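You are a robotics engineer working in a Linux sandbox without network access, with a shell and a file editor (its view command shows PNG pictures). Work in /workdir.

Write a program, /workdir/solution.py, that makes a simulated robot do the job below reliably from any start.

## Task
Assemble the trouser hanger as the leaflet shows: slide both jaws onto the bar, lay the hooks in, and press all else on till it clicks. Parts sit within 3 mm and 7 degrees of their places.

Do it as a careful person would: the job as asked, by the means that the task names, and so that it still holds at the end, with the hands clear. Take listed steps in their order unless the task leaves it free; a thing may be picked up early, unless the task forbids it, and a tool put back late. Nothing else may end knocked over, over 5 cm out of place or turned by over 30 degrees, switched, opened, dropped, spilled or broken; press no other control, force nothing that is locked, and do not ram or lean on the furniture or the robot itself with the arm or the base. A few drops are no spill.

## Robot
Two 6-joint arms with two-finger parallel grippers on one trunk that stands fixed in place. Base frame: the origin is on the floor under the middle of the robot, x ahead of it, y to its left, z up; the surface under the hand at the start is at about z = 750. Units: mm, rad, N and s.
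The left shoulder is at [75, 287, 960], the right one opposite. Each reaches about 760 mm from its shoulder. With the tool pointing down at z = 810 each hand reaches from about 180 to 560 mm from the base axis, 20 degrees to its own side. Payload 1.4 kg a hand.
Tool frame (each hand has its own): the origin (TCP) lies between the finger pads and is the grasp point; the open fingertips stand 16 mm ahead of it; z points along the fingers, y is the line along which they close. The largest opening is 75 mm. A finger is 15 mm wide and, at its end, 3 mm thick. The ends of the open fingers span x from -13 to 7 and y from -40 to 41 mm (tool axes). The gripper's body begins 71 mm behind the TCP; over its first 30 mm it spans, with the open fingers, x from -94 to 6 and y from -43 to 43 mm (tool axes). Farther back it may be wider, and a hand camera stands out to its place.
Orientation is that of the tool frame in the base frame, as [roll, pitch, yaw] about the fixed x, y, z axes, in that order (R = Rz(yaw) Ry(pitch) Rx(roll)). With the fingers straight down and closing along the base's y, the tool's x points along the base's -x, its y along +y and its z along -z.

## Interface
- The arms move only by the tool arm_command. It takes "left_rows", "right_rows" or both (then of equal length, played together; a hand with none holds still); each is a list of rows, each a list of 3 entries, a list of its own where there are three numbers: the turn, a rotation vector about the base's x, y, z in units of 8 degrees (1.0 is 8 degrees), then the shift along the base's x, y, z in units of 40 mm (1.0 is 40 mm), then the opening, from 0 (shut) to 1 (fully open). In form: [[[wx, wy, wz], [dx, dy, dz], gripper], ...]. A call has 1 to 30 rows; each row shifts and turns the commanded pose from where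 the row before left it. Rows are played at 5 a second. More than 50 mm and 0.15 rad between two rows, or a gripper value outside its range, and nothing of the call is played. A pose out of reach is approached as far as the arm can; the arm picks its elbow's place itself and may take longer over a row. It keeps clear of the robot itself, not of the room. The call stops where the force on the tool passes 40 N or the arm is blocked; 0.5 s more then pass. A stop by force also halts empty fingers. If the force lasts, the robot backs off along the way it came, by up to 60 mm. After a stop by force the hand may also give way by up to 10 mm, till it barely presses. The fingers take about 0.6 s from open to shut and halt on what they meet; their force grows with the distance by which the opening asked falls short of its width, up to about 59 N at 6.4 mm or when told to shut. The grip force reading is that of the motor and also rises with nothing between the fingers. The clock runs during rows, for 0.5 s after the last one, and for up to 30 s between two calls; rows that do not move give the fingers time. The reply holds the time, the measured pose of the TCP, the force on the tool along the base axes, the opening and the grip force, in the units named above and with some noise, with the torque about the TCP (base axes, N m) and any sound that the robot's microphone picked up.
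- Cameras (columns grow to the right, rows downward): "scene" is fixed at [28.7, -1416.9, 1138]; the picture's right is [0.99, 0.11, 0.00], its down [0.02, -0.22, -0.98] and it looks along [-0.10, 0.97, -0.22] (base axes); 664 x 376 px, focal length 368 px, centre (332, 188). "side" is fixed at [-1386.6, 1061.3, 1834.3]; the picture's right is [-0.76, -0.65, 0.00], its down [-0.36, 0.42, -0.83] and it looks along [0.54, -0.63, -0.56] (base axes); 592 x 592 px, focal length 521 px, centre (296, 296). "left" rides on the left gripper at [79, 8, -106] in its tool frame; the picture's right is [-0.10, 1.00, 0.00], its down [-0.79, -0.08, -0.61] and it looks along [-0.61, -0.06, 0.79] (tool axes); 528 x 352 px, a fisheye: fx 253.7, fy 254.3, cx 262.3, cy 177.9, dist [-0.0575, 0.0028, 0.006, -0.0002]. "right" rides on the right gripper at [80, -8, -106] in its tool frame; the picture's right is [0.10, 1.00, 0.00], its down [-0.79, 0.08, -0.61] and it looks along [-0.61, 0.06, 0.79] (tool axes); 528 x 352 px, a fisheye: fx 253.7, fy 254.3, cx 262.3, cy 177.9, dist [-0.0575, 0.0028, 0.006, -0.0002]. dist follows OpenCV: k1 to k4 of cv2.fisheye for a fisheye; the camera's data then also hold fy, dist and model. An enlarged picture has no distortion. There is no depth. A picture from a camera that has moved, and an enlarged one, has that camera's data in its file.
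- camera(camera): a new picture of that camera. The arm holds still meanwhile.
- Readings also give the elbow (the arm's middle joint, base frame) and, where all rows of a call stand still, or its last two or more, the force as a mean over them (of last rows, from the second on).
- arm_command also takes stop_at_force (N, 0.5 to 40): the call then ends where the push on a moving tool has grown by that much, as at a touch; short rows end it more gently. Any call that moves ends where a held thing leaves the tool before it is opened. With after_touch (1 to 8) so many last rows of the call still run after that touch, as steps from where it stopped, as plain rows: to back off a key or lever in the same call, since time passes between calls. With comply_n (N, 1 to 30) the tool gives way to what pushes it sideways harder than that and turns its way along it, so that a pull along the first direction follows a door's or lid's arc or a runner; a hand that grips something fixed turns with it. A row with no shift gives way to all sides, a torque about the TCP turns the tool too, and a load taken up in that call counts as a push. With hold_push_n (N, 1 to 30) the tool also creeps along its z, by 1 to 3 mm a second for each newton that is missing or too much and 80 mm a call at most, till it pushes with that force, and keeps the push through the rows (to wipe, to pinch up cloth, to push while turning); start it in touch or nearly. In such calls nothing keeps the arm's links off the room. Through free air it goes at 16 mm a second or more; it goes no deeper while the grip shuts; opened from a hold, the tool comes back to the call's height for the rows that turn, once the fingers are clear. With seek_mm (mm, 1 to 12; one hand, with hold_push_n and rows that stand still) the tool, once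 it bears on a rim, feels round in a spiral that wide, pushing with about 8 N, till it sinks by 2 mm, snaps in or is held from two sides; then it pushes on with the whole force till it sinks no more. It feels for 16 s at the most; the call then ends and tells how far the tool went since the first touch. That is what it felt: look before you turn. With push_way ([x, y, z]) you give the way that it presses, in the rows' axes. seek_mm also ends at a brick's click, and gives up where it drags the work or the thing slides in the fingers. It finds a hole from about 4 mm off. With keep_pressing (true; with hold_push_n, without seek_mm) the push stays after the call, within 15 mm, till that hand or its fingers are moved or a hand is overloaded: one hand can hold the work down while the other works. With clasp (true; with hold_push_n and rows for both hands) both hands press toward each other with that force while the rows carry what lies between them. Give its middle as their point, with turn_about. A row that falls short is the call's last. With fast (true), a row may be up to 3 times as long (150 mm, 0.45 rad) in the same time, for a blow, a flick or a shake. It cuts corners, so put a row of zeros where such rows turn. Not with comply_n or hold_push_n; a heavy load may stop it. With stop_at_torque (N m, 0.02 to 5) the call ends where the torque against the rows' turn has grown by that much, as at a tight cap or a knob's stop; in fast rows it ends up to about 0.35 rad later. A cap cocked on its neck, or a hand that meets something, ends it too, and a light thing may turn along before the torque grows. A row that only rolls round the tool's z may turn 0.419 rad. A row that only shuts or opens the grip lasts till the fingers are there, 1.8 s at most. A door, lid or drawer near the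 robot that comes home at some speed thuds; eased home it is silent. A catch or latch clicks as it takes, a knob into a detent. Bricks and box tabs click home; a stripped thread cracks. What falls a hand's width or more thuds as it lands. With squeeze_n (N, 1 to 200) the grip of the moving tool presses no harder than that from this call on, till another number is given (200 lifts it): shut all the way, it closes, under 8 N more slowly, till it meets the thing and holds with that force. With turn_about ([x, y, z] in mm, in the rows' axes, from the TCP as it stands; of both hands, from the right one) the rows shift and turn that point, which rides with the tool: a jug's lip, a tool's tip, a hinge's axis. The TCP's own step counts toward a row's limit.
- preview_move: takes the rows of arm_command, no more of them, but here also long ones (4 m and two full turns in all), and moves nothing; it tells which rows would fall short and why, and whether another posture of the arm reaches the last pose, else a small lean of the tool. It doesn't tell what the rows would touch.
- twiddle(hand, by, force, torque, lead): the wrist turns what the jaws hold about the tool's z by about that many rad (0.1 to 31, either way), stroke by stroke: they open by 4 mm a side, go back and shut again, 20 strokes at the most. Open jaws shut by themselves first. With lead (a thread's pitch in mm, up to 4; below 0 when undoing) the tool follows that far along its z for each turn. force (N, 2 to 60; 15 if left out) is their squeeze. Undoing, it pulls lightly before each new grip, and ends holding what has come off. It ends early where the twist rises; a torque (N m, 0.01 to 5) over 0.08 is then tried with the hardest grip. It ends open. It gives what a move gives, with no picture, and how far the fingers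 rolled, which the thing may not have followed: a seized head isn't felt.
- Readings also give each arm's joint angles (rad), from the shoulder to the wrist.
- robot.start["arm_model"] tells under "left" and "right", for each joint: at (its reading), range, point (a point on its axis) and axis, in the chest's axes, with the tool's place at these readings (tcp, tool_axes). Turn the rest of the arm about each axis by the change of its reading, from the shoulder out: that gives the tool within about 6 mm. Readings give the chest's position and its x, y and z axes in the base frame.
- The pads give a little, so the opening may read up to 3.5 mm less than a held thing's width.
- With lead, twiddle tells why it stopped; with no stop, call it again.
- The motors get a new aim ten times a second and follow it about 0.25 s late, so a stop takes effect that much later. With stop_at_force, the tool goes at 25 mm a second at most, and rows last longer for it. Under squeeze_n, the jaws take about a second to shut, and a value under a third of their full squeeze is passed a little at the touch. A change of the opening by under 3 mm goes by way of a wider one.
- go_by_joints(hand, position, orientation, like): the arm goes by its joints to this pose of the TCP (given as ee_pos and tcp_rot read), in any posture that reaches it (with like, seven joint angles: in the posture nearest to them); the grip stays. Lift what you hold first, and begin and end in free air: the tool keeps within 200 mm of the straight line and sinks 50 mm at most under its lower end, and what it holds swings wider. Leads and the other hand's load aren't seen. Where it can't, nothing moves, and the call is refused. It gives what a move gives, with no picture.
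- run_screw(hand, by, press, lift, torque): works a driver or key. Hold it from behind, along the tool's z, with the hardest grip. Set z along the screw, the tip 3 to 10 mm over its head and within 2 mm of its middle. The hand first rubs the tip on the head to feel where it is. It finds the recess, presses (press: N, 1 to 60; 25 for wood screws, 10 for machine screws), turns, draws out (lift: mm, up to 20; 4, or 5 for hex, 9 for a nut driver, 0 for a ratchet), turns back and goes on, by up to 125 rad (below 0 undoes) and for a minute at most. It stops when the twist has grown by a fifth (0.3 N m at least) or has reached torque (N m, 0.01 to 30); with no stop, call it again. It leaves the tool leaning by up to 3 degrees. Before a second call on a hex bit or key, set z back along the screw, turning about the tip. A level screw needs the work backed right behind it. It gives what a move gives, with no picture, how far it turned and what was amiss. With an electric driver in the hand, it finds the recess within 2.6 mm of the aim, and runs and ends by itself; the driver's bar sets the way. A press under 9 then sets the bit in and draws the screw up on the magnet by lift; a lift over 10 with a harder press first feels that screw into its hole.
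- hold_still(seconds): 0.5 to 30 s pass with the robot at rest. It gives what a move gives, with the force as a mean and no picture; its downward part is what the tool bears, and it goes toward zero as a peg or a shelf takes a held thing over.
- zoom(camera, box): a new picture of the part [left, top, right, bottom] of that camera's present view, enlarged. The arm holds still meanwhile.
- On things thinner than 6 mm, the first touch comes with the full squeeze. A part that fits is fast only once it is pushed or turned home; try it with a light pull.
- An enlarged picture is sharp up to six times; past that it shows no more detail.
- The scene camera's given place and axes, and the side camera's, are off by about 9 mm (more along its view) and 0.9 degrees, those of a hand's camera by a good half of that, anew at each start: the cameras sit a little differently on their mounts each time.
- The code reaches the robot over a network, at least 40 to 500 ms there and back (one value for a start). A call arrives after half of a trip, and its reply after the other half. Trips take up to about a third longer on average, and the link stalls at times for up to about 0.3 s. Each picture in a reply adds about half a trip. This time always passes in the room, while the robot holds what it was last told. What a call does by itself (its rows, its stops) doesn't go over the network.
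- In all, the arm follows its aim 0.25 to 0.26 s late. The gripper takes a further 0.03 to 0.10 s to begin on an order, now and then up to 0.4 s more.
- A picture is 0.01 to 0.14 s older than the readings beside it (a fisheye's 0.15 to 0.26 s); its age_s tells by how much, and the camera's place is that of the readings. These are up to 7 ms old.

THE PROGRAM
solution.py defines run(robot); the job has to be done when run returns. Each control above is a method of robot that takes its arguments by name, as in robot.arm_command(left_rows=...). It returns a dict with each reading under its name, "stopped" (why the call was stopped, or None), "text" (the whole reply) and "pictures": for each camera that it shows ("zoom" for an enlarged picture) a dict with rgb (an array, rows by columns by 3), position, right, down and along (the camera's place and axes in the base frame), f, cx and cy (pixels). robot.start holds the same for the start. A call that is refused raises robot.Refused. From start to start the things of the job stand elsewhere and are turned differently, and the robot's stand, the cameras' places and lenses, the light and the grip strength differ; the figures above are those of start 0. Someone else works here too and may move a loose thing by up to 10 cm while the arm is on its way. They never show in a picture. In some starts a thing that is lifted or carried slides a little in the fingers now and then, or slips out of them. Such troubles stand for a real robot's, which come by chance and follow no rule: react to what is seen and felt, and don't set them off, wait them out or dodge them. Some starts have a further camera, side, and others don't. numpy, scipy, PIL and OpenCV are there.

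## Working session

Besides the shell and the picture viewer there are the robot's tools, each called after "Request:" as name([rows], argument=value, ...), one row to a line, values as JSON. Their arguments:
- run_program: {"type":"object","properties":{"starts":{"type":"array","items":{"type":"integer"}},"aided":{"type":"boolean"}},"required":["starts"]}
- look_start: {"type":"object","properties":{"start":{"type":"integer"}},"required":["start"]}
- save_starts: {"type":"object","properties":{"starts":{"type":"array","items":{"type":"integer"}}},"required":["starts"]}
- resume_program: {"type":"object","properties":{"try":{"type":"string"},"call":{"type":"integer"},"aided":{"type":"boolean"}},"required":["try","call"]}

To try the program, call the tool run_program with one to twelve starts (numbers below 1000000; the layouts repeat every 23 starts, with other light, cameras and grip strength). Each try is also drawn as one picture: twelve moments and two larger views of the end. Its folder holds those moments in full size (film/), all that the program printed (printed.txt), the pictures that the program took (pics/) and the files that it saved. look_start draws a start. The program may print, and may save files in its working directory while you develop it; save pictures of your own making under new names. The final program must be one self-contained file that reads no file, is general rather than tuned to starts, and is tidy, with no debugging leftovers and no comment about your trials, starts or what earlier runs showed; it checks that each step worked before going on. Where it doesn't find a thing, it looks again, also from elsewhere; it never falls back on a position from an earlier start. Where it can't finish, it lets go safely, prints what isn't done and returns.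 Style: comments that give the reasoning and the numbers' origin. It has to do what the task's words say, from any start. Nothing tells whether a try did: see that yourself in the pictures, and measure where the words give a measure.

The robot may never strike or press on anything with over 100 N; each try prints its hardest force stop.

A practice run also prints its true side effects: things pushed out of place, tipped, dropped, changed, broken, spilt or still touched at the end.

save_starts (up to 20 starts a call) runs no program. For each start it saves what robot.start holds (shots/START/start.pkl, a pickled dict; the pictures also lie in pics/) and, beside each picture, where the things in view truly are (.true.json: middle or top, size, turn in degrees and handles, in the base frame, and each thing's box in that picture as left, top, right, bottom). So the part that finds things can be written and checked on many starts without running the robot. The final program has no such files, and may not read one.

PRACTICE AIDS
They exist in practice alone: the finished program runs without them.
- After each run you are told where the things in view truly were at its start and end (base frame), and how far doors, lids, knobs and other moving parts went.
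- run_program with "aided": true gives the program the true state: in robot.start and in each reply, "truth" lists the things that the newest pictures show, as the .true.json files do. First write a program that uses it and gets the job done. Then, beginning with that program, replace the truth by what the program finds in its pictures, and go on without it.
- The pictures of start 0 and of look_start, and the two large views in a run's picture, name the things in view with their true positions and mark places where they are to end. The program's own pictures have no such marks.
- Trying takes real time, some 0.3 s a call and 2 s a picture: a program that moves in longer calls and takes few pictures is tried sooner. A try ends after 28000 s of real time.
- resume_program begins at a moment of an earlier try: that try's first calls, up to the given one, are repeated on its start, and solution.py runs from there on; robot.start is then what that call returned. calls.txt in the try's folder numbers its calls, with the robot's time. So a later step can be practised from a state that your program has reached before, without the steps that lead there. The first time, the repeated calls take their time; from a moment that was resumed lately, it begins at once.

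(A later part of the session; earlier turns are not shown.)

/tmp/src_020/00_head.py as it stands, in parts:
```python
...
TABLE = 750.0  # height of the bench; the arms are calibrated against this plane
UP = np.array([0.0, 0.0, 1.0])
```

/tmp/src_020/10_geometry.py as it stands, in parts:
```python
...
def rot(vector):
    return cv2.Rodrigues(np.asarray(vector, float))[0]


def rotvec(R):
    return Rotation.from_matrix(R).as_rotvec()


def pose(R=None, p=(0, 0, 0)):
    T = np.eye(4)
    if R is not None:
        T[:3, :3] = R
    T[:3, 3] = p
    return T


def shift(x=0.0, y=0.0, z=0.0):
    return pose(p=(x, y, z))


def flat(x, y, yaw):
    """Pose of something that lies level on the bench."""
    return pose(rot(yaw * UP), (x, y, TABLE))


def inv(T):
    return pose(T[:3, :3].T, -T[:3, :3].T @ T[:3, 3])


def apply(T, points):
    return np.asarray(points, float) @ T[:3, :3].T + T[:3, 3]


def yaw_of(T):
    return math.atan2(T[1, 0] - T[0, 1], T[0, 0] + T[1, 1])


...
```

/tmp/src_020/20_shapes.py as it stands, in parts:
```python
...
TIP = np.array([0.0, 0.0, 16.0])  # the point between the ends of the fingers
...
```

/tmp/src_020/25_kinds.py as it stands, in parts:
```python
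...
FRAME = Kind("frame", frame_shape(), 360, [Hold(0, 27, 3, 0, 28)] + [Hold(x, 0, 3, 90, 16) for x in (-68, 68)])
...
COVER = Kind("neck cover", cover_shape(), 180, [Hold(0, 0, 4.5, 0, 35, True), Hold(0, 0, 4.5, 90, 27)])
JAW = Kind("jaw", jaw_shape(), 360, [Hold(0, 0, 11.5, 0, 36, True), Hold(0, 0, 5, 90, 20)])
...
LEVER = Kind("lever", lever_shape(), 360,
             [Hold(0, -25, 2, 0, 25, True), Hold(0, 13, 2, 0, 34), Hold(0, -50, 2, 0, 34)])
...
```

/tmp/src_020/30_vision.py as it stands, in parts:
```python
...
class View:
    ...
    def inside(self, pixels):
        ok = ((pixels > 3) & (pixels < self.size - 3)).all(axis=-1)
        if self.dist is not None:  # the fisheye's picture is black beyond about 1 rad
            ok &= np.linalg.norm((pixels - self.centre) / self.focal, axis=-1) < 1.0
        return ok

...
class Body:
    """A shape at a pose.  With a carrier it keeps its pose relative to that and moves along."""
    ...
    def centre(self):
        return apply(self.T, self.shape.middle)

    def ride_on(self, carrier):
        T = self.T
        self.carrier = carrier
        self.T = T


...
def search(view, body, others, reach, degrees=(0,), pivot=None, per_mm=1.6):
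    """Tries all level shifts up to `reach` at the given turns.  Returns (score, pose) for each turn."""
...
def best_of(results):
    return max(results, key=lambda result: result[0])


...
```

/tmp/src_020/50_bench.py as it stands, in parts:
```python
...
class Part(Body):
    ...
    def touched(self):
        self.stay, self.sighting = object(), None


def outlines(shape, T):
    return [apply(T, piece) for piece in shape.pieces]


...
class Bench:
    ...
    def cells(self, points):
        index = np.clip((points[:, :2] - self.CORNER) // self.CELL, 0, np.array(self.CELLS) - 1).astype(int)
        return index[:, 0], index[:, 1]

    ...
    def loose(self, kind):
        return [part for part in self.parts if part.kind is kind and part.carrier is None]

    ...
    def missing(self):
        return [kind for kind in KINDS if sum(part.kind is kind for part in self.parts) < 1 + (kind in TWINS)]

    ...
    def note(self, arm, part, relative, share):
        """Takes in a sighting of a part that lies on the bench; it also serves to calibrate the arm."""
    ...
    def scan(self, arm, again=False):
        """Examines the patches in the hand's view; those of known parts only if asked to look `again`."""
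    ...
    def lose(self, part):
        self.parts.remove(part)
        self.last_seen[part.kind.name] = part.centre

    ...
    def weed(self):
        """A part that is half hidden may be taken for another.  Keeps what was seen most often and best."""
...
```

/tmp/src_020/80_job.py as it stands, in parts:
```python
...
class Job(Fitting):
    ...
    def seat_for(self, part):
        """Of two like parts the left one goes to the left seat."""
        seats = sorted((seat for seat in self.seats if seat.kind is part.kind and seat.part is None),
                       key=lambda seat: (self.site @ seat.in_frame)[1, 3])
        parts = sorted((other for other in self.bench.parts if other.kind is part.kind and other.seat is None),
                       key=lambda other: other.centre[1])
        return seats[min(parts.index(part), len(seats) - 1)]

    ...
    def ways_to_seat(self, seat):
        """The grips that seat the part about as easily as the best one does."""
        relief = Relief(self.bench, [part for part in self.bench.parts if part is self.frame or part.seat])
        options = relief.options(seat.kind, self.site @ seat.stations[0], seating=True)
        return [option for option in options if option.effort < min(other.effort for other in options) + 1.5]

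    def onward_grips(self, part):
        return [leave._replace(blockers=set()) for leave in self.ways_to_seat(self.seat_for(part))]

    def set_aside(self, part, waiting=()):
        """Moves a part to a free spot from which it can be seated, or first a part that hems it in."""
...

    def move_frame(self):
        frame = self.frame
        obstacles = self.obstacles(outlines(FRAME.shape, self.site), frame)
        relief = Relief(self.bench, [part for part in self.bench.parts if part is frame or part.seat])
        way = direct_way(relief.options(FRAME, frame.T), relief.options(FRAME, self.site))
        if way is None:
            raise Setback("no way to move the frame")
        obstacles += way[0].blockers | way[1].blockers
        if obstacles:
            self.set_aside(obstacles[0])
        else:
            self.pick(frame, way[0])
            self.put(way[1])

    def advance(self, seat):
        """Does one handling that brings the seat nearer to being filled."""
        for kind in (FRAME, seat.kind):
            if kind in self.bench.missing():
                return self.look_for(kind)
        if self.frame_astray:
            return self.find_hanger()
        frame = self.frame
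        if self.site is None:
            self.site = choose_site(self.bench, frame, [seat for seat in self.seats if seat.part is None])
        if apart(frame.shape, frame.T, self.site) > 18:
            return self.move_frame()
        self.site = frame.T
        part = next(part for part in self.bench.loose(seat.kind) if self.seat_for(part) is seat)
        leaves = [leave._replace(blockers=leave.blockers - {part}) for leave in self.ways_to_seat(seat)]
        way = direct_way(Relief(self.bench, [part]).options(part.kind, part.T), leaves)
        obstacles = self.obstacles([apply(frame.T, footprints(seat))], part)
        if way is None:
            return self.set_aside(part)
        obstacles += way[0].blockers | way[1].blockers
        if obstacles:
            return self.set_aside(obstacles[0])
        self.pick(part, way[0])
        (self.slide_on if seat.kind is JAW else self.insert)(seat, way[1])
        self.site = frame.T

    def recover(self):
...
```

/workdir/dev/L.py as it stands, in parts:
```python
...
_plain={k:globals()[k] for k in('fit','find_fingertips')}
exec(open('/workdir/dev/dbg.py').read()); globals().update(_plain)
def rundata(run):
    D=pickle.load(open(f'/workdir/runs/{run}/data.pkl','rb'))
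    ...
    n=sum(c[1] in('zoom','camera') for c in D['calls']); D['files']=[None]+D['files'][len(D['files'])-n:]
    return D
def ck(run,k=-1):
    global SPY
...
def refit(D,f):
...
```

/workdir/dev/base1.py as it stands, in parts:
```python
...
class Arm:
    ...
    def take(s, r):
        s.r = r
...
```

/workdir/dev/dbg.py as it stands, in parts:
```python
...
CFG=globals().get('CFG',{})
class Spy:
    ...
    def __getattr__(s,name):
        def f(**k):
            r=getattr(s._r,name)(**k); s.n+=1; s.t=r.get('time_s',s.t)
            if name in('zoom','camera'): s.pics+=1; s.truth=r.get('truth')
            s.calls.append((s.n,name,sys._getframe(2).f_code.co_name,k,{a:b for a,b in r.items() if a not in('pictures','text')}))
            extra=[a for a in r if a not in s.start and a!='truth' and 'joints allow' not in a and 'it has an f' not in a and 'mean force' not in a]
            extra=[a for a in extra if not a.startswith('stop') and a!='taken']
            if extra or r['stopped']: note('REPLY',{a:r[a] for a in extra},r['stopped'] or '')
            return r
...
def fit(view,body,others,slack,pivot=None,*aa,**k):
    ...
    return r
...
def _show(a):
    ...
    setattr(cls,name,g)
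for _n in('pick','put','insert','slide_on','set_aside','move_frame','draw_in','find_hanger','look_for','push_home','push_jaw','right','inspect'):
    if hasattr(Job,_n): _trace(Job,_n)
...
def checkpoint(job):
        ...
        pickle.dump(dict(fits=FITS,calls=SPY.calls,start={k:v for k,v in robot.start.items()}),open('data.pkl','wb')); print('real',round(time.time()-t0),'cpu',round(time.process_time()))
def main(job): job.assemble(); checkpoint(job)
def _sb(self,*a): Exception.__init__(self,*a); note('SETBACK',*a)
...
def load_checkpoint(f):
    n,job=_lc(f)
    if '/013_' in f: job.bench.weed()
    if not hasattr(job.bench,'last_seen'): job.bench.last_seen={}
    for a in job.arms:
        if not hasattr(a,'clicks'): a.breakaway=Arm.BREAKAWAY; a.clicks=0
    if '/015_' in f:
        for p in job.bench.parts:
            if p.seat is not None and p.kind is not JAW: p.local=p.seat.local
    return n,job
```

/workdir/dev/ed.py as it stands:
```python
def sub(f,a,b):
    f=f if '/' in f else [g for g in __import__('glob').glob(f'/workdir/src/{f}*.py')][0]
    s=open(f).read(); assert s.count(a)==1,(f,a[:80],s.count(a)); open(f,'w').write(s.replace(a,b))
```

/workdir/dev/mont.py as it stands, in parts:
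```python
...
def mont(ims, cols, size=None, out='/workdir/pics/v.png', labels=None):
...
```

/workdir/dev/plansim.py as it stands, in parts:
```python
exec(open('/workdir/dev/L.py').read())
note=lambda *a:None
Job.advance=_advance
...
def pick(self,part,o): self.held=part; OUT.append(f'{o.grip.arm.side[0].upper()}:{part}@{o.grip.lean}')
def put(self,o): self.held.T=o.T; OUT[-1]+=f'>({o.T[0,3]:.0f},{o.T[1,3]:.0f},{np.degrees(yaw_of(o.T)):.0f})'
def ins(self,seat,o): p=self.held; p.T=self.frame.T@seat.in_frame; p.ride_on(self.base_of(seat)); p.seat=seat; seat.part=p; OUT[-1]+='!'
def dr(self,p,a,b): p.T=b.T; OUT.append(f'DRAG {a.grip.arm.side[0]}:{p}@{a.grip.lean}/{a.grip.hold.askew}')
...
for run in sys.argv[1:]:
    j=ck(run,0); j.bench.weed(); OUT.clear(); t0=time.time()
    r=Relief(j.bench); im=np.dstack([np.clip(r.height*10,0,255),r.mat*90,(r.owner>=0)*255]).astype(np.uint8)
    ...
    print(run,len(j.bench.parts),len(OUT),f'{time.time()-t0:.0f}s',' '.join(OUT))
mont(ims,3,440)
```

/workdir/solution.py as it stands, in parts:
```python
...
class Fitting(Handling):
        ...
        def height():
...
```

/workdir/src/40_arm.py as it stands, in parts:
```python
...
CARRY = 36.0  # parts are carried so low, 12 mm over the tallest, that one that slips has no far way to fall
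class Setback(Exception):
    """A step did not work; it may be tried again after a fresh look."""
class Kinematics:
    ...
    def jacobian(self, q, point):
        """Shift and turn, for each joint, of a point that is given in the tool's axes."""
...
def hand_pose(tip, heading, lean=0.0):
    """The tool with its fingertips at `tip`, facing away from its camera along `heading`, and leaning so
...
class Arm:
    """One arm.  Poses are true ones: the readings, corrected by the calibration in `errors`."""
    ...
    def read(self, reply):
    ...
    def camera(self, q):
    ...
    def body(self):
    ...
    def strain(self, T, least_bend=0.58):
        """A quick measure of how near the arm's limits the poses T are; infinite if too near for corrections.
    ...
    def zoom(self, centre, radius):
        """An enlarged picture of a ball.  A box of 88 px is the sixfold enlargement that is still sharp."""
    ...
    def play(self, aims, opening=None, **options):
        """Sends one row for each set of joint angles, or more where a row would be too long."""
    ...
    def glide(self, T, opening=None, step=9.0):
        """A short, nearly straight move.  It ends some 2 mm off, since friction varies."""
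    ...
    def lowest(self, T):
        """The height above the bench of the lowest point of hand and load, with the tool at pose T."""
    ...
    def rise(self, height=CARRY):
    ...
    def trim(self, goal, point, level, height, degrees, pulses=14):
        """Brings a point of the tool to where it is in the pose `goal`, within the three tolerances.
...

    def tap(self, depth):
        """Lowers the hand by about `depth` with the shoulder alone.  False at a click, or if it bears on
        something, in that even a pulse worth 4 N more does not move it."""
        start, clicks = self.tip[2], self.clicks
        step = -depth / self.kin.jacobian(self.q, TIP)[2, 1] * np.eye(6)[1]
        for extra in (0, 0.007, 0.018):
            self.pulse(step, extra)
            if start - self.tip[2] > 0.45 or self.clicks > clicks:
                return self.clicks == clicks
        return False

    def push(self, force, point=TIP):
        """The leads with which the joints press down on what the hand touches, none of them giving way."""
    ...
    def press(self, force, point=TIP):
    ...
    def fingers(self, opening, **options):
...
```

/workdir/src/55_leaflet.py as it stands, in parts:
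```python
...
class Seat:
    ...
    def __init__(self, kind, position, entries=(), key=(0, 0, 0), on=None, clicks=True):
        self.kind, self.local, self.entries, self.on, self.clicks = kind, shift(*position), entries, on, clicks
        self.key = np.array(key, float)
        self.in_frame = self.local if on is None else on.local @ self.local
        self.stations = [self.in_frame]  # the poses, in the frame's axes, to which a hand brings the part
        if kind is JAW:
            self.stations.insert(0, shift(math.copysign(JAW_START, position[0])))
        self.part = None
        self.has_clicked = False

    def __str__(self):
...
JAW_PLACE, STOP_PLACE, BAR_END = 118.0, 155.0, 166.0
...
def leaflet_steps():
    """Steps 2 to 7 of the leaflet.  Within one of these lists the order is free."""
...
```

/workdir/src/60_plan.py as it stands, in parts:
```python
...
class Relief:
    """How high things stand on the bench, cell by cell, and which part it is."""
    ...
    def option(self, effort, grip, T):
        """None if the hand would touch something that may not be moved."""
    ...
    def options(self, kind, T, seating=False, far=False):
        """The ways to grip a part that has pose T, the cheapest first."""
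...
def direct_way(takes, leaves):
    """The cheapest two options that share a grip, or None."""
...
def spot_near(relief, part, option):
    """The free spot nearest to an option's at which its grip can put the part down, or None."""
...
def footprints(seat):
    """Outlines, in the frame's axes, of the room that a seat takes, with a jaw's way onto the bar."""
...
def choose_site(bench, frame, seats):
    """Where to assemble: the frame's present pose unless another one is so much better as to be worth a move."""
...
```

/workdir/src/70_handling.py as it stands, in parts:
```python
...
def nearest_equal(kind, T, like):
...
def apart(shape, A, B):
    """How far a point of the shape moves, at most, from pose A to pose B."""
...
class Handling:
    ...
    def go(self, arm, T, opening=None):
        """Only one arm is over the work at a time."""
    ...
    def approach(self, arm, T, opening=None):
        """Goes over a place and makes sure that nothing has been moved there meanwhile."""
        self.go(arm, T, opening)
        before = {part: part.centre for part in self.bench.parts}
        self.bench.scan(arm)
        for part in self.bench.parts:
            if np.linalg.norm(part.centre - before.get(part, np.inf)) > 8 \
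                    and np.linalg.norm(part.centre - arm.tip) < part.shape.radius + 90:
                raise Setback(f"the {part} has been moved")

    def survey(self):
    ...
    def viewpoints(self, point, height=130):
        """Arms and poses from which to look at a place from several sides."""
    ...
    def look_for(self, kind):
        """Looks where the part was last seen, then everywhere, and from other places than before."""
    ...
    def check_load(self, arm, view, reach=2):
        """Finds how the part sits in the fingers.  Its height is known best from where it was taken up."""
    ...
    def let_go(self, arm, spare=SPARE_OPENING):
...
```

View /workdir/pics/v.png

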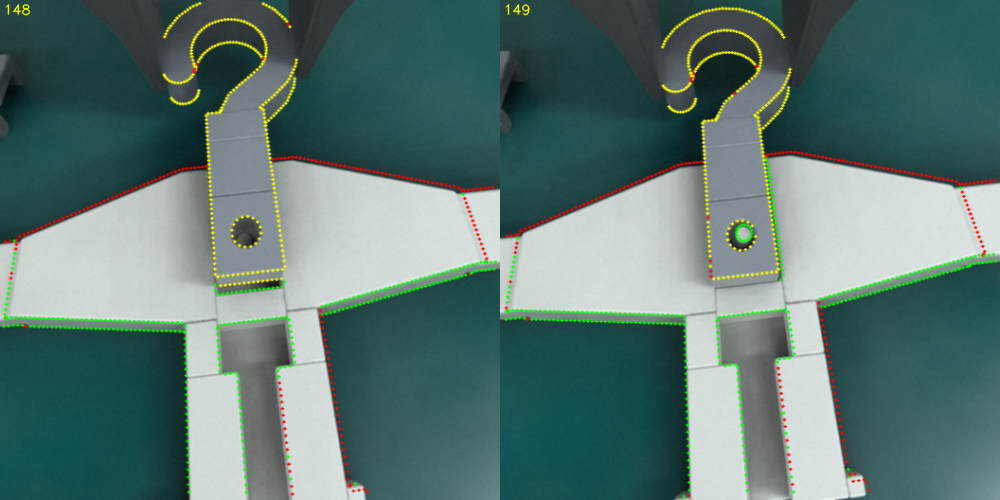

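```bash
cd /workdir; cat >> dev/dbg.py <<'E'
if 'OFFLINE' in globals():
    _OldGrip=collections.namedtuple("Grip","arm hold lean tool"); _lc2=load_checkpoint
    def load_checkpoint(f):
        global Grip
        keep=Grip
        if int(f.split('runs/')[1][:3])<=22: Grip=_OldGrip
        try: return _lc2(f)
        finally: Grip=keep
E
python3 - <<'E'
exec(open('/workdir/dev/ed.py').read())
sub('/workdir/dev/dbg.py',"        if not hasattr(a,'clicks'): a.breakaway=Arm.BREAKAWAY; a.clicks=0\n","        if not hasattr(a,'bias'): a.breakaway=Arm.BREAKAWAY; a.clicks=getattr(a,'clicks',0); a.pops=0; a.bias=np.zeros(6); a.aim_is_sure=True\n    if not hasattr(job,'grip_in_use'): job.grip_in_use=None\n")
E
cat > /tmp/a.py <<'E'
exec(open('/workdir/dev/L.py').read())
import re
for s in map(int,sys.argv[1:]):
    run=f'020_start{s}'; D=rundata(run); cur=None; I=[]; seen=set()
    for l in open(f'/workdir/runs/{run}/log.txt'):
        m=re.match(r'\[(\d+) p(\d+) \d+s\] (.*)',l)
        if not m: continue
        k=re.match(r'>> insert (.*?) <',m[3])
        if k: cur=[k[1],int(m[2])]
        if cur and m[3].startswith('pressed'): cur[2:]=[int(m[2]),float(m[3].strip(' ]').split()[-1])]
        if cur and m[3].startswith('sits'): I.append(cur); cur=None
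    S={str(x):x for st in leaflet_steps() for x in st}
    for name,a,b,z in I:
        F=[f for f in D['fits'] if a<f['pic']<=b]; pics=sorted({f['pic'] for f in F if f['who']=='sight_hanger'}); out=[]; hz=[]; sh=[]
        for p in [pics[0]]+pics[-2:]:
            f=next(f for f in F if f['pic']==p and f['name']=='frame'); v,body,O=refit(D,f); point=apply(S[name].in_frame,S[name].key)
            R=[o for o in O if any(o.shape is x.kind.shape and np.linalg.norm((f['T']@x.in_frame-o.T)[:3,3]*[1,1,20])<12 and abs((inv(f['T'])@o.T)[2,2]-1)<2e-5 for x in S.values())]
            for o in R: o.ride_on(body)
            body.T=f['T0']; r=fit(v,body,O,[3,3,2.5,1,1,3],point,riders=R); out.append(apply(body.T,point)[2]-750-point[2]); sh.append(r.share-f['share'])
            g=[g for g in F if g['pic']==p and g['who']=='check_load']
            if g: v,hb,O=refit(D,g[0]); fit(v,hb,O,[2,2,2.5,2,2,3]); hz.append(apply(hb.T,S[name].key)[2]-apply(g[0]['T'],S[name].key)[2])
        print(f'{name[:10]:10s}',s,'end',z,'frame z',np.round(out,1),'held',np.round(hz[-1],1),'corr',round(z-out[-1],1),'dshare',round(np.mean(sh),2))
E
(OMP_NUM_THREADS=1 python3 /tmp/a.py 0 1 3 4 10 > /tmp/o1 &  OMP_NUM_THREADS=1 python3 /tmp/a.py 5 7 8 11 > /tmp/o2; wait); cat /tmp/o1 /tmp/o2 | sort | sed 's/frame z//; s/  */ /g'
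```

```text
button 0 end 0.2 [-0.1 0. -0.1] held -0.1 corr 0.3 dshare -0.04
button 1 end -0.51 [-1. -1. -1.2] held -0.2 corr 0.7 dshare 0.0
button 11 end -0.79 [-0.9 -0.4 -0.6] held -0.1 corr -0.2 dshare -0.12
button 3 end -0.53 [-2.1 -2. -2. ] held 0.1 corr 1.5 dshare -0.07
button 4 end -0.51 [-1.5 -1.3 -1.3] held -0.1 corr 0.8 dshare -0.07
button 5 end -0.02 [-2. -1.2 -1.4] held 0.0 corr 1.4 dshare 0.02
button 7 end -0.4 [-2.2 -1.8 -2.2] held -0.4 corr 1.8 dshare -0.11
button 8 end -0.41 [-0.1 -0.6 -0.7] held -0.1 corr 0.3 dshare -0.14
end stop o 4 end -0.56 [1.3 1.8 0.4] held 0.1 corr -0.9 dshare 0.04
end stop o 4 end -0.8 [ 1.7 -0.5 -1.5] held -0.2 corr 0.7 dshare -0.01
end stop o 5 end -0.93 [1.3 0.6 1.1] held -0.1 corr -2.0 dshare -0.05
end stop o 5 end -1.41 [-0.4 -0.6 -0.3] held 0.3 corr -1.1 dshare -0.01
large hook 0 end 0.6 [-1.8 -1.5 -1.1] held 0.1 corr 1.7 dshare 0.01
large hook 1 end -0.21 [-0.1 -0.3 -0.1] held -0.0 corr -0.1 dshare -0.0
large hook 11 end 0.58 [-0.9 -0.7 -0.6] held 0.0 corr 1.1 dshare 0.01
large hook 3 end 0.28 [-1.7 -1.5 -1.3] held 0.0 corr 1.6 dshare 0.02
large hook 4 end 0.68 [-0.2 -0. -0. ] held 0.0 corr 0.7 dshare -0.01
large hook 5 end 0.38 [-0.9 -1.1 -1. ] held 0.0 corr 1.4 dshare 0.02
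large hook 7 end -0.84 [-0.8 -1.7 -1.8] held 0.0 corr 0.9 dshare -0.02
large hook 8 end 0.17 [-0.1 -0.7 -0.4] held -0.0 corr 0.6 dshare -0.0
lever on t 4 end 0.09 [-2.1 -0.8 -0.7] held 0.0 corr 0.8 dshare 0.01
lever on t 4 end 0.38 [-0.9 -0.1 0.2] held -0.1 corr 0.2 dshare -0.03
lever on t 5 end 0.14 [-1.2 -1. -0.8] held 0.0 corr 1.0 dshare -0.03
lever on t 5 end 0.28 [-0.2 0.1 0.1] held 0.0 corr 0.2 dshare -0.03
neck cover 0 end -1.42 [-1.4 -1.3 -0.9] held 0.0 corr -0.5 dshare -0.03
neck cover 1 end -1.16 [-1.1 -1.1 -1. ] held 0.0 corr -0.2 dshare -0.01
neck cover 11 end -0.87 [-0.5 -0.6 -0.7] held 0.0 corr -0.2 dshare -0.01
neck cover 3 end -1.02 [ 0.1 0.1 -0. ] held -0.0 corr -1.0 dshare -0.01
neck cover 4 end -1.43 [-1.2 -1.1 -1.2] held 0.0 corr -0.2 dshare 0.01
neck cover 5 end -0.9 [-0.9 -1.1 -1. ] held -0.0 corr 0.1 dshare -0.02
neck cover 7 end -0.33 [0.3 0.6 0.6] held -0.0 corr -0.9 dshare -0.02
neck cover 8 end -0.68 [-0.4 -0.4 0.5] held -0.0 corr -1.1 dshare -0.02
pad on the 0 end 0.02 [ 0.4 -0.8 -1. ] held -0.0 corr 1.0 dshare -0.12
pad on the 0 end 0.08 [-0.3 -2. -2.7] held -0.3 corr 2.8 dshare -0.05
pad on the 3 end 0.28 [ 0.2 -0.3 -0.5] held 0.3 corr 0.8 dshare -0.05
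pad on the 4 end -0.54 [-2. -1.1 -0.7] held -0.4 corr 0.2 dshare -0.03
pad on the 4 end 1.78 [0.6 1.4 0.1] held 0.0 corr 1.7 dshare -0.06
pad on the 5 end -0.24 [-0.8 0.1 0.2] held -0.1 corr -0.5 dshare -0.07
pad on the 5 end 0.43 [-0.5 -2. -1.9] held -0.7 corr 2.3 dshare -0.08
pad on the 7 end 0.66 [-0.3 -0.4 0.5] held -0.2 corr 0.2 dshare -0.06
pad on the 8 end 0.4 [-0. -1.5 -1.4] held 0.2 corr 1.8 dshare -0.07
small hook 0 end 0.72 [0.3 0. 0.4] held -0.0 corr 0.4 dshare 0.0
small hook 1 end -0.76 [-0.9 -1.1 -1. ] held -0.0 corr 0.2 dshare 0.01
small hook 10 end -1.12 [-2.3 -2.9 -2.9] held -0.1 corr 1.8 dshare 0.28
small hook 11 end 0.52 [-0.2 -0.5 -0.6] held -0.0 corr 1.1 dshare 0.0
small hook 3 end -0.27 [-1. -1.2 -0.8] held 0.2 corr 0.6 dshare 0.01
small hook 4 end 1.03 [1. 0.6 0.7] held 0.0 corr 0.3 dshare 0.0
small hook 5 end -0.1 [-0.7 -1. -0.9] held -0.1 corr 0.8 dshare -0.0
small hook 7 end -1.08 [-1.4 -1.6 -1.4] held -0.1 corr 0.3 dshare 0.01
small hook 8 end 0.91 [-0.1 -0.3 -0.4] held -0.1 corr 1.3 dshare 0.0
spring on 4 end 0.42 [ 0.1 -0.8 -0.7] held 0.6 corr 1.1 dshare -0.0
spring on 4 end 0.6 [ 0.2 -0. 0.3] held 0.1 corr 0.3 dshare -0.02
spring on 5 end 0.52 [-0.6 0. -0.3] held 0.2 corr 0.8 dshare -0.01
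spring on 5 end 0.53 [-1.1 -0.7 -0.6] held -0.1 corr 1.2 dshare -0.02
```

```bash
cd /workdir; cat > src/75_fitting.py <<'E'
# --------------------------------------------------------------------------------------
# Fitting a part to the hanger
# --------------------------------------------------------------------------------------

# Where a part is tried if it catches on a rim: mm along and across the line of sight, which is the less sure.
TRIALS = ((0, 0), (0, 0), (0.9, 0), (-0.9, 0), (0, 0.8), (0, -0.8))
# Forces, in turn till it clicks.  Harder pressing would tilt a part that is held between the fingers.
# The joints' friction adds up to 10 N, and the arm stops at 40 N.
HELD_PRESSES, FINGERTIP_PRESSES = (4, 10, 14), (8, 15, 22)
JAW_PLAY = 6.0  # the fingers push a jaw without gripping it, so that it can follow the bar


class Fitting(Handling):
    frame_astray = False

    @property
    def frame(self):
        return next(part for part in self.bench.parts if part.kind is FRAME)

    def base_of(self, seat):
        return self.frame if seat.on is None else seat.on.part

    # ---- looking at the hanger

    def sight_hanger(self, view, arm, point, reach=0):
        """Locates the hanger, most exactly near a point of it: first as a whole, then the jaws, which have play."""
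        frame, others = self.frame, [arm.body()] + self.bench.parts
        frame.touched()
        x, y, _ = apply(frame.T, point)
        frame.T = level = flat(x, y, yaw_of(frame.T)) @ shift(*-np.asarray(point[:2]))
        for far in (reach, reach + 12):
            if far:
                frame.T = best_of(search(view, frame, others, far, (-2, 0, 2), point))[1]
            if fit(view, frame, others, [3, 3, 1, 0.6, 0.6, 3], point, riders=self.bench.riders(frame)).share > 0.45:
                break
            frame.T = level
        else:
            self.frame_astray = True
            raise Setback("the frame is no longer where it was")
        for jaw in [part for part in self.bench.riders(frame) if part.kind is JAW]:
            x, y, _ = jaw.local[:3, 3]  # the bar leaves it 0.6 mm to either side
            jaw.local = pose(rot(yaw_of(jaw.local) * UP), (x, np.clip(y, -0.6, 0.6), 0))
            fit(view, jaw, others, [1, 0.2, 0.1, 0.3, 0.1, 1], (0, 0, 6), riders=self.bench.riders(jaw))

    def sight_jaw(self, arm, jaw, reach):
        """Locates a jaw and the frame each by itself."""
        frame, others = self.frame, [arm.body()] + self.bench.parts
        point = (math.copysign(JAW_PLACE, jaw.local[0, 3]), 0, 6)
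        view = arm.zoom(apply(frame.T, point), 90)
        jaw.ride_on(None)
        try:
            self.sight_hanger(view, arm, point, reach)
            jaw.T = frame.T @ shift(z=-TABLE) @ flat(*(inv(frame.T) @ jaw.T)[:2, 3], 0)
            jaw.T = best_of(search(view, jaw, others, reach, (-4, 0, 4)))[1]
            share = fit(view, jaw, others, [3, 3, 0.3, 1, 0.5, 3], (0, 0, 6), riders=self.bench.riders(jaw)).share
            self.sight_hanger(view, arm, point)
        finally:
            jaw.ride_on(frame)
        note('jaw', jaw.local[:3, 3], np.degrees(yaw_of(jaw.local)), share)
        return share > 0.45 and abs(jaw.local[1, 3]) < 3.5 and abs(yaw_of(jaw.local)) < 0.15

    def find_hanger(self):
        """Looks for the frame with all that is on it, whose patch in a picture is no longer that of one part."""
        frame = self.frame
        before, riders = frame.T, self.bench.riders(frame)
        for arm, T in self.viewpoints(frame.centre, 170):
            self.go(arm, T, 75)
            view, others = arm.zoom(before[:3, 3], 300), [arm.body()] + riders
            guesses = []
            for turn in np.radians(range(-60, 61, 4)):
                frame.T = flat(*before[:2, 3], yaw_of(before) + turn)
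                guesses += search(view, frame, others, 115, per_mm=0.4)
            for _, frame.T in sorted(guesses, key=lambda guess: -guess[0])[:3]:
                reaches = (9, 7, 5, 3, 2, 1.5, 1, 0.6)
                if fit(view, frame, others, [20, 20, 4, 1, 1, 6], None, reaches, riders).share > 0.6:
                    self.frame_astray = False
                    return
            frame.T = before
        raise Setback("the frame is not to be found")

    def look_at(self, arm, seat, reach=0):
        point = apply(seat.in_frame, seat.key)
        view = arm.zoom(apply(self.frame.T, point) + 10 * UP, 42 if seat.on is None and not reach else 60)
        self.sight_hanger(view, arm, point, reach)
        if arm.load:
            self.check_load(arm, view)
        return view

    def first_look_at(self, arm, seat):
        """A jaw slides easily, so the one on that side is located anew too."""
        for jaw in self.bench.riders(self.frame):
            if jaw.kind is JAW and jaw.local[0, 3] * seat.in_frame[0, 3] > 0:
                self.sight_jaw(arm, jaw, 9)
                return self.look_at(arm, seat)
        return self.look_at(arm, seat, 9)

    def locate(self, arm, part, reach=10):
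        if part.seat:
            self.look_at(arm, part.seat, reach)
        else:
            super().locate(arm, part, reach)

    def offset(self, seat, part):
        """Where the part's key point is, from its place."""
        return apply(inv(self.base_of(seat).T @ seat.local) @ part.T, seat.key) - seat.key

    def sits(self, view, arm, seat):
        """Whether the picture shows the part in its seat."""
        body = Body(seat.kind.shape, seat.part.T)
        others = [arm.body()] + [part for part in self.bench.parts if part is not seat.part]
        share = fit(view, body, others, [1, 1, 1, 1.5, 1.5, 2], seat.key).share
        note('sits', str(seat), share, self.offset(seat, body), np.degrees(rotvec((inv(seat.part.T) @ body.T)[:3, :3])))
        return share > 0.45 and np.linalg.norm(self.offset(seat, body)) < 2.2

    # ---- laying in and pressing on

    def tool_over(self, seat, part, height):
        return self.base_of(seat).T @ seat.local @ shift(z=height) @ inv(part.local)

    def insert(self, seat, option):
        arm = option.grip.arm
        part, clicks = arm.load, arm.clicks
        part.T = part.T @ inv(option.T) @ nearest_equal(part.kind, option.T, self.frame.T)
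        # A lever hides its jaw, so that is first looked at from beside.
        beside = shift(*self.frame.T[:3, 0] * -0.42 * seat.in_frame[0, 3] * (part.kind is LEVER))
        self.approach(arm, beside @ self.tool_over(seat, part, 0))
        self.first_look_at(arm, seat)
        if part.kind is LEVER:
            self.go(arm, self.tool_over(seat, part, 0))
        try:
            if not any(self.lower_into(arm, seat, trial) for trial in TRIALS):
                raise Setback(f"the {seat} does not go in")
            for force in HELD_PRESSES[1:]:
                if seat.clicks and arm.clicks == clicks:
                    arm.press(force)
                    note('pressed', force, self.offset(seat, part))
        except Setback:
            if arm.clicks == clicks:  # otherwise it is fast, and lifting it would lift the hanger
                raise
        arm.load = None
        part.ride_on(self.base_of(seat))
        part.local, part.seat, seat.part = seat.local, seat, part
        try:
            self.let_go(arm, 9)
        finally:
            seat.has_clicked = arm.clicks > clicks
        if not self.sits(self.look_at(arm, seat, 4), arm, seat):
            note("DOES NOT SIT")
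            seat.doubtful = not seat.has_clicked

    def lower_into(self, arm, seat, trial):
        """One try at lowering the held part past its rims.  True if it got down or clicked."""
        part, clicks = arm.load, arm.clicks

        def higher_than(level):
            return arm.clicks == clicks and self.offset(seat, part)[2] > level

        for entry in seat.entries:
            if higher_than(entry - 3):
                self.line_up(arm, seat, entry, trial)
                note('aligned', self.offset(seat, part))
            while higher_than(entry - 2) and arm.tap(1.5):
                pass
            if higher_than(max(entry - 2, 2.5)):
                arm.press(2)  # enough to slide down a chamfer
            note('entered', self.offset(seat, part))
            if higher_than(max(entry - 2, 2.5)):
                break
        else:
            if higher_than(2.5):
                self.look_at(arm, seat)
                arm.glide(self.tool_over(seat, part, 0), step=3)
            if higher_than(-5):
                arm.press(HELD_PRESSES[0])
                note('pressed', 4, self.offset(seat, part))
            if not higher_than(3.5 if seat.clicks else 2.8):
                return True
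        # It stands on a rim, whose height is known.  That tells the distance better than a picture does.
        sight = part.centre - arm.camera(arm.q)[:3, 3]
        part.T = shift(*sight / sight[2] * np.clip(entry - self.offset(seat, part)[2], -2, 1)) @ part.T
        note('RIM')
        return False

    def line_up(self, arm, seat, entry, trial):
        """Holds the part just over a rim, so that the shoulder alone, which also draws it in, lowers it inside."""
        part, clicks, hover = arm.load, arm.clicks, 1.7
        if self.offset(seat, part)[2] > entry + 6:
            arm.glide(self.tool_over(seat, part, entry + 3.5))
        for _ in range(6):  # the wrist has some play that no reading shows, so each few pulses need a new look
            if arm.clicks > clicks:
                return
            self.look_at(arm, seat)
            key, gap = apply(part.local, seat.key), self.offset(seat, part)[2] - entry
            aside = arm.descent(key) * np.clip(gap, 0.8, 2.6) + arm.T[:2, :2] @ trial
            goal = shift(*aside, hover) @ self.tool_over(seat, part, entry)
            if gap < 0.4:
                arm.trim(shift(z=hover - gap) @ arm.T, key, 1.5, 0.9, 3)
            elif arm.trim(goal, key, 0.45, 1.1, 1.0, pulses=0):
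                return
            if arm.clicks == clicks:
                arm.trim(goal, key, 0.35, 0.9, 0.8, pulses=3)

    def press_on(self, seat):
        """Presses on a part with the shut fingers, which leaves it free to find its own way.  True at a click."""
        def spot():
            point = apply(seat.part.T, [seat.key])
            return np.r_[point[0, :2], TABLE + Relief(self.bench).height[self.bench.cells(point)]]

        def touching(heading, lean):
            T = hand_pose(spot(), heading, lean)
            return T @ shift(*TIP - corner(lean))

        def corner(lean):
            """The fingers lean a little, so that it is known which corner of their 12 mm wide ends touches."""
            return TIP + [4.5 if lean > 0 else -5.5, 0, 0]

        stances = itertools.product(self.arms, yaw_of(self.frame.T) + np.radians([90, -90]), (0.1, -0.1, 0.3))
        arm, heading, lean = min(stances, key=lambda s: s[0].strain(touching(*s[1:])) + 4 * abs(s[2]))
        self.go(arm, touching(heading, lean), 40)
        self.first_look_at(arm, seat)
        arm.glide(shift(z=6) @ touching(heading, lean), 0)
        self.look_at(arm, seat)
        clicks, point = arm.clicks, corner(lean)
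        arm.trim(shift(*arm.descent(point) * 2.5, 3.5) @ touching(heading, lean), point, 0.7, 1, 5)
        floor = spot()[2] - 3
        while arm.clicks == clicks and apply(arm.T, point)[2] > floor and arm.tap(1.5):
            pass
        for force in FINGERTIP_PRESSES:
            if arm.clicks == clicks and apply(arm.T, point)[2] > floor:
                arm.press(force, point)
                note('pushed', force, apply(arm.T, point) - spot())
        arm.rise()
        return arm.clicks > clicks

    # ---- the jaws

    def slide_on(self, seat, option):
        """Sets a jaw down just off the bar's end, whose taper leads it on, and pushes it to its place."""
        arm = option.grip.arm
        jaw, frame, start = arm.load, self.frame, seat.stations[0]
        end = (math.copysign(STOP_PLACE, start[0, 3]), 0, 6)

        def look(reach):
            view = arm.zoom(apply(frame.T, end), 75)
            self.sight_hanger(view, arm, end, reach)
            self.check_load(arm, view)
            return frame.T @ start @ inv(jaw.local)

        self.approach(arm, frame.T @ start @ inv(jaw.local))
        arm.glide(shift(z=3) @ look(8))
        arm.trim(shift(z=1) @ look(0), TIP, 1, 1, 1)
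        arm.tap(1)
        tool = inv(jaw.local)
        arm.load = None
        jaw.ride_on(frame)
        jaw.seat, seat.part = seat, jaw
        arm.fingers(option.grip.hold.width + JAW_PLAY)
        self.push_jaw(arm, seat, shift(z=1.5) @ tool)

    def adjust_jaw(self, seat, grip):
        """Pushes a jaw by its hinge posts, above the end stop, back to its place."""
        arm, jaw, tool = grip.arm, seat.part, shift(z=3.7) @ grip.tool
        self.grip_in_use = grip
        self.go(arm, jaw.T @ tool, grip.hold.width + JAW_PLAY + 6)
        self.follow_jaw(arm, seat, 9)
        arm.glide(shift(z=2) @ jaw.T @ tool)
        self.follow_jaw(arm, seat, 4)
        arm.trim(jaw.T @ tool, TIP, 1, 0.7, 1.5)
        arm.fingers(grip.hold.width + JAW_PLAY)
        self.push_jaw(arm, seat, tool)

    def push_jaw(self, arm, seat, tool):
        """With the fingers loosely round the jaw at `tool`, moves it along the bar, looking after each push."""
        jaw, frame = seat.part, self.frame
        frame_at_first, extra = frame.T, 0.0
        for _ in range(10):
            way = -self.offset(seat, jaw)[0]
            if abs(way) < 0.9:
                break
            sense = np.sign(way)
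            step = way if abs(way) < 6 else sense * min(abs(way) - 2.5, 22)
            goal = frame.T @ shift(jaw.local[0, 3] + step + sense * (JAW_PLAY / 2 + extra)) @ tool
            if abs(way) < 6:
                arm.trim(goal, TIP, 0.5, 1.2, 2, pulses=6)
            else:
                arm.glide(goal, step=4)
            jaw.local = shift(step) @ jaw.local
            self.follow_jaw(arm, seat, abs(step) + 4)
            extra += 0.6 * (abs(self.offset(seat, jaw)[0] + way) < 0.4)  # the finger did not get to it
            if apart(frame.shape, frame.T, frame_at_first) > 25:
                seat.doubtful = abs(jaw.local[0, 3]) > BAR_END + 10
                raise Setback(f"the {seat} jams and pushes the frame away")
        self.let_go(arm, 4)
        self.follow_jaw(arm, seat, 4)

    def follow_jaw(self, arm, seat, reach):
        jaw = seat.part
        expected = jaw.local
        if not self.sight_jaw(arm, jaw, reach):
            jaw.local, seat.doubtful = expected, True
            raise Setback(f"the {seat} is not on the bar")
E
cat > /tmp/e.py <<'E'
exec(open('/workdir/dev/ed.py').read())
sub('40','''    def tap(self, depth):''','''    def descent(self, point):
        """How far out a point of the tool starts, for each mm that the shoulder alone is to lower it."""
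        rate = self.kin.jacobian(self.q, point)[:3, 1]
        return rate[:2] / rate[2]

    def tap(self, depth):''')
sub('55','''        self.has_clicked = False
''','''        self.has_clicked = self.doubtful = False
''')
E
python3 /tmp/e.py
```

```text
(no output)
```

```bash
cd /workdir; python3 - <<'E'
s=open('/workdir/src/80_job.py').read()
i=s.index('    def move_frame(')
s=s[:i]+'''    def move_frame(self):
        frame = self.frame
        obstacles = self.obstacles(outlines(FRAME.shape, self.site), frame)
        relief = Relief(self.bench, [part for part in self.bench.parts if part is frame or part.seat])
        covered = any(part.kind is COVER for part in self.bench.riders(frame))
        takes = [take for take in relief.options(FRAME, frame.T) if take.grip.hold.x or not covered]
        way = direct_way(takes, relief.options(FRAME, self.site))
        if way is None:
            self.site = None
            raise Setback("no way to move the frame")
        obstacles += way[0].blockers | way[1].blockers
        if obstacles:
            self.set_aside(obstacles[0])
        else:
            self.pick(frame, way[0])
            self.put(way[1])

    def fill(self, seat):
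        """Brings the seat's part into it, or else does what has to be done first."""
        frame = self.frame
        part = next(part for part in self.bench.loose(seat.kind) if self.seat_for(part) is seat)
        leaves = [leave._replace(blockers=leave.blockers - {part}) for leave in self.ways_to_seat(seat)]
        way = direct_way(Relief(self.bench, [part]).options(part.kind, part.T), leaves)
        if way is None:
            return self.set_aside(part)
        obstacles = self.obstacles([apply(frame.T, footprints(seat))], part) + [*way[0].blockers | way[1].blockers]
        if obstacles:
            return self.set_aside(obstacles[0])
        self.pick(part, way[0])
        (self.slide_on if seat.kind is JAW else self.insert)(seat, way[1])
        self.site = frame.T

    def reexamine(self, seat):
        """Looks afresh at a part that may not sit, and if so takes it off or has it searched for."""
        part = seat.part
        for arm, T in itertools.islice(self.viewpoints(part.centre, 70), 2):
            self.go(arm, T, 75)
            if seat.kind is JAW:
                sits = self.sight_jaw(arm, part, 25) and abs(part.local[0, 3]) < BAR_END + 10
            else:
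                view = self.look_at(arm, seat, 12)
                sits = self.sits(view, arm, seat)
            if sits:
                break
        seat.doubtful = False
        if sits or any(later.part for later in self.seats[self.seats.index(seat) + 2:]):
            return
        if seat.kind is not JAW:
            others, seated, found = [arm.body()] + self.bench.parts, part.T, []
            for height in (0, *seat.entries):
                part.T = shift(z=height) @ seated
                part.T = best_of(search(view, part, others, 10, range(-12, 13, 3)))[1]
                found.append((fit(view, part, others, [4, 4, 4, 8, 8, 5], None, (3, 2, 1.2, 0.7, 0.4)).share, part.T))
            share, part.T = best_of(found)
            if share > 0.55:
                seat.doubtful = True
                return self.pick(part, self.ways_to_seat(seat)[0])
        seat.part = None
        self.bench.lose(part)

    def has_popped(self):
        return sum(seat.has_clicked for seat in self.seats) > sum(arm.clicks - arm.pops for arm in self.arms)

    def press_popped(self):
        """A sound does not tell which part came out again; most likely it is the latest, or one near that."""
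        clicked = [seat for seat in self.seats if seat.has_clicked]
        clicked.sort(key=lambda seat, last=clicked[-1]: np.linalg.norm(seat.part.centre - last.part.centre))
        if not any(self.press_on(seat) for seat in clicked[:4]):
            self.arms[0].pops -= 1
            print("a part was heard to come loose, but none near it clicks when pressed")

    def is_done(self, seat, tolerance):
        if seat.part is None or seat.doubtful:
            return False
        if seat.kind is JAW:
            return abs(self.offset(seat, seat.part)[0]) < tolerance
        return seat.has_clicked or not seat.clicks

    def open_seats(self):
        """Work on a jaw shifts it a little, so the jaws are set exactly only when all else is done."""
        return next(filter(None, ([seat for seat in self.seats if not self.is_done(seat, tolerance)]
                                  for tolerance in (6, 1.4))), [])

    def advance(self, seat):
        """Does one handling that brings the seat nearer to being done."""
        for kind in (FRAME, seat.kind):
            if kind in self.bench.missing():
                return self.look_for(kind)
        frame = self.frame
        if self.frame_astray:
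            self.site = None
            return self.find_hanger()
        if self.site is None or all(way.effort > 3.5 for way in self.ways_to_seat(seat)):
            self.site = choose_site(self.bench, frame, self.open_seats())
        if apart(frame.shape, frame.T, self.site) > 18:
            return self.move_frame()
        self.site = frame.T
        if seat.part is None:
            seat.doubtful = False
            self.fill(seat)
        elif seat.doubtful:
            self.reexamine(seat)
        elif seat.kind is JAW:
            self.adjust_jaw(seat, self.ways_to_seat(seat)[0].grip)
        else:
            seat.has_clicked = self.press_on(seat) or self.press_on(seat)
            if not seat.has_clicked:
                self.pick(seat.part, self.ways_to_seat(seat)[0])
                raise Setback(f"the {seat} does not click")

    def inspect(self):
        """A last look at both jaws, the only parts that can still have moved."""
        for seat in self.seats:
            if seat.kind is JAW:
                arm, T = next(self.viewpoints(seat.part.centre, 45))
                self.go(arm, T, 75)
                self.follow_jaw(arm, seat, 12)

    def recover(self):
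        """After a setback: a part that is still held goes back onto the mat, and the hands go up."""
        for arm in self.arms:
            part = arm.load
            if part:
                arm.fingers(0)
            if part and arm.width < 3:
                self.drop(arm)
            elif part:
                self.put(spot_near(Relief(self.bench, [part] + self.bench.riders(part)), part, arm.take) or arm.take)
            if arm.lowest(arm.T) < CARRY - 6:
                self.let_go(arm, 4)

    def drop(self, arm):
        """Takes note that a part has slipped out of the fingers."""
        part, arm.load = arm.load, None
        part.ride_on(None)
        part.T = flat(*part.T[:2, 3], yaw_of(part.T))
        if self.bench.riders(part):
            self.frame_astray = True
        else:
            self.bench.lose(part)

    def assemble(self):
        """Goes on till all is done, or till ten setbacks or forty handlings in a row have brought no progress."""
        fewest, setbacks, handlings = np.inf, 0, 0
        while setbacks < 10 and handlings < 40:
            self.grip_in_use = None
            handlings += 1
            try:
                self.recover()
                if self.has_popped() and not self.frame_astray:
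                    self.press_popped()
                elif self.open_seats() or self.frame_astray:
                    self.advance((self.open_seats() or self.seats)[0])
                else:
                    self.inspect()
                    if not self.open_seats():
                        return
            except Setback as setback:
                print(setback)
                setbacks += 1
                if self.grip_in_use:
                    self.grip_in_use.failures += 1
            if len(self.open_seats()) < fewest:
                fewest, setbacks, handlings = len(self.open_seats()), 0, 0

    def withdraw(self):
        """Leaves the hands empty and clear of the work."""
        for action in (self.recover, self.recover, *(functools.partial(self.park, arm) for arm in self.arms)):
            try:
                action()
            except Setback as setback:
                print(setback)


def run(robot):
    job = Job(robot)
    try:
        job.survey()
        job.assemble()
    finally:
        job.withdraw()
    undone = ", ".join(map(str, job.open_seats()))
    print(f"Not done: {undone}." if undone else "The hanger is assembled.")
'''
open('/workdir/src/80_job.py','w').write(s)
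exec(open('/workdir/dev/ed.py').read())
sub('70','''            self.bench.scan(arm)
        for part in self.bench.parts:
            if np.linalg''','XX') if 0 else None
sub('70','''                raise Setback(f"the {part} has been moved")''','''                self.grip_in_use = None  # no fault of the grip
                raise Setback(f"the {part} has been moved")''')
sub('/workdir/dev/dbg.py','''def main(job): job.assemble(); checkpoint(job)''','''def main(job): job.assemble(); checkpoint(job); job.withdraw(); print('OPEN:',[str(s) for s in job.open_seats()]); note('END',[str(s) for s in job.open_seats()])''')
sub('/workdir/dev/dbg.py','''            r=getattr(s._r,name)(**k);''','''            if len(s.calls)>int(CFG.get('max',1700)): raise RuntimeError('cap')
            r=getattr(s._r,name)(**k);''')
sub('/workdir/dev/dbg.py',"'push_home','push_jaw','right','inspect'","'press_on','adjust_jaw','reexamine','press_popped','turn_over','inspect'")
sub('/workdir/dev/plansim.py',"seat.part=p;","seat.part=p; seat.has_clicked=True;")
sub('/workdir/dev/plansim.py',"j=ck(run,0); j.bench.weed();","j=ck(run,0 if '013' in run else -1); [setattr(s,'has_clicked',s.part is not None) for s in j.seats];")
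E
python3 dev/names.py; (OMP_NUM_THREADS=1 python3 dev/plansim.py 013_start{0,1,2,3,4,5} >/tmp/o1 & OMP_NUM_THREADS=1 python3 dev/plansim.py 013_start{6,7,8,9,10,11} 020_start1 >/tmp/o2; wait); cat /tmp/o1 /tmp/o2 | sed 's/[LR]:[a-z ]*@-\?[0-9]*! //g; s/small hook/sh/g; s/large hook/lh/g; s/neck cover/cv/g; s/end stop/st/g; s/>([^)]*)//2g'
```

```text
undefined set()
unused {'_TN', 'persistent_load', '__getattr__', '__str__', '_', 'truth', 'run', 'json', 'os', 'persistent_id'}
bad globals set()
long [600, 1395, 1661, 1687, 1793]
013_start0 15 25 5s L:jaw@0>(450,109,180) L:st@0 L:frame@-10 L:lh@0 R:button@28 R:jaw@0 DRAG l:st@44/18 L:st@40 R:lever@0 L:spring@20 R:spring@40 R:spring@0!
013_start1 15 26 5s R:jaw@0>(350,-309,0) L:lever@0 R:frame@0 L:lh@-10 DRAG l:cv@50/18 L:cv@40 R:st@0 R:pad@40 R:st@40 R:lever@20 DRAG r:spring@40/9 R:spring@28 R:spring@0!
013_start2 15 21 5s R:st@0>(325,-125,150) R:pad@0 L:lh@20 L:jaw@0 R:jaw@0 L:lever@0 R:lever@-20 R:spring@0!
013_start3 15 23 5s R:lever@0>(425,-309,0) R:frame@0 R:lh@20 R:jaw@10 L:pad@28 L:st@28 R:st@28 L:spring@40 R:spring@28 R:spring@0!
013_start4 15 20 3s R:frame@10>(410,-35,-80) L:lh@28 R:lh@-10 R:button@40 DRAG r:cv@50/0 R:cv@40 R:spring@0!
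013_start5 15 28 5s R:jaw@0>(391,-300,-90) L:spring@0 R:frame@0 R:sh@-20 L:st@0 DRAG r:lh@50/9 R:lh@40 L:cv@35 L:jaw@10 R:pad@35 R:st@-20 L:lever@0 R:lever@0 R:spring@28 R:spring@0!
013_start6 15 23 5s L:sh@0>(400,97,180) L:pad@-10 R:frame@0 L:lh@-20 R:spring@0 R:jaw@0 R:pad@20 R:lever@10 L:spring@20 R:spring@0!
013_start7 15 23 5s R:frame@0>(350,-35,-90) R:sh@40 R:st@0 L:lh@28 R:jaw@20 DRAG l:pad@40/18 L:pad@28 R:pad@20 L:st@28 R:spring@0!
013_start8 15 22 5s L:lever@0>(425,159,180) R:frame@0 R:sh@35 L:lh@35 R:pad@0 R:pad@28 L:spring@20 R:spring@28 R:spring@0!
013_start9 15 20 5s R:sh@35>(436,1,150) R:spring@0 L:cv@-10 L:jaw@0 L:pad@-20 L:lever@0 R:spring@0!
013_start10 15 20 5s L:frame@0>(380,35,90) R:sh@20 L:lh@20 L:cv@35 R:pad@0 L:spring@35 L:spring@0!
013_start11 15 25 5s R:pad@0>(300,-50,30) L:frame@0 R:sh@0 R:st@0 L:lh@35 L:st@0 L:spring@0 R:jaw@20 R:lever@0 L:lever@-20 R:spring@40 R:spring@0!
020_start1 15 1 0s SETBACK no way to move the lever
```

```bash
cd /workdir; cat > /tmp/a.py <<'E'
import sys; sys.argv=['',sys.argv[1]]
exec(open('/workdir/dev/plansim.py').read().replace('mont(ims,3,440)','mont(ims,1,900)').replace('note=lambda *a:None','note=print'))
for p in j.bench.parts: print(str(p),p.centre.round(),round(np.degrees(yaw_of(p.T))),p.seat is not None)
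for p in j.bench.loose(LEVER):
    r=Relief(j.bench,[p]); print([( _show(o),[str(b) for b in o.blockers]) for o in r.options(p.kind,p.T)[:3]], len(j.onward_grips(p)))
E
OMP_NUM_THREADS=1 python3 /tmp/a.py 020_start1
```

```text
>> set_aside lever
SETBACK no way to move the lever
020_start1 15 1 0s SETBACK no way to move the lever
frame [404. -36. 759.] -100 False
jaw [411. 232. 761.] 158 False
jaw [ 350. -326.  761.] 0 False
lever [378.  55. 756.] 171 False
large hook [456. -45. 755.] -100 True
lever [ 588. -414.  756.] -158 False
button [392. -34. 767.] -100 True
small hook [364. -29. 755.] -100 True
pad [490. 284. 754.] 135 False
spring [537. 215. 760.] 39 False
end stop [ 385. -225.  757.] 72 False
end stop [ 624. -108.  757.] 58 False
spring [ 663. -171.  760.] 51 False
pad [ 677. -276.  754.] 75 False
neck cover [419. -38. 758.] -100 True
[] 4
[('<right hold(0, -25, 2, 0, 25) lean 28 cost 3.4 at [ 594. -428.] -158>', []), ('<right hold(0, -50, 2, 0, 34) lean 20 cost 3.5 at [ 594. -428.] -158>', []), ('<right hold(0, -50, 2, 0, 34) lean 28 cost 3.7 at [ 594. -428.] -158>', [])] 4
```

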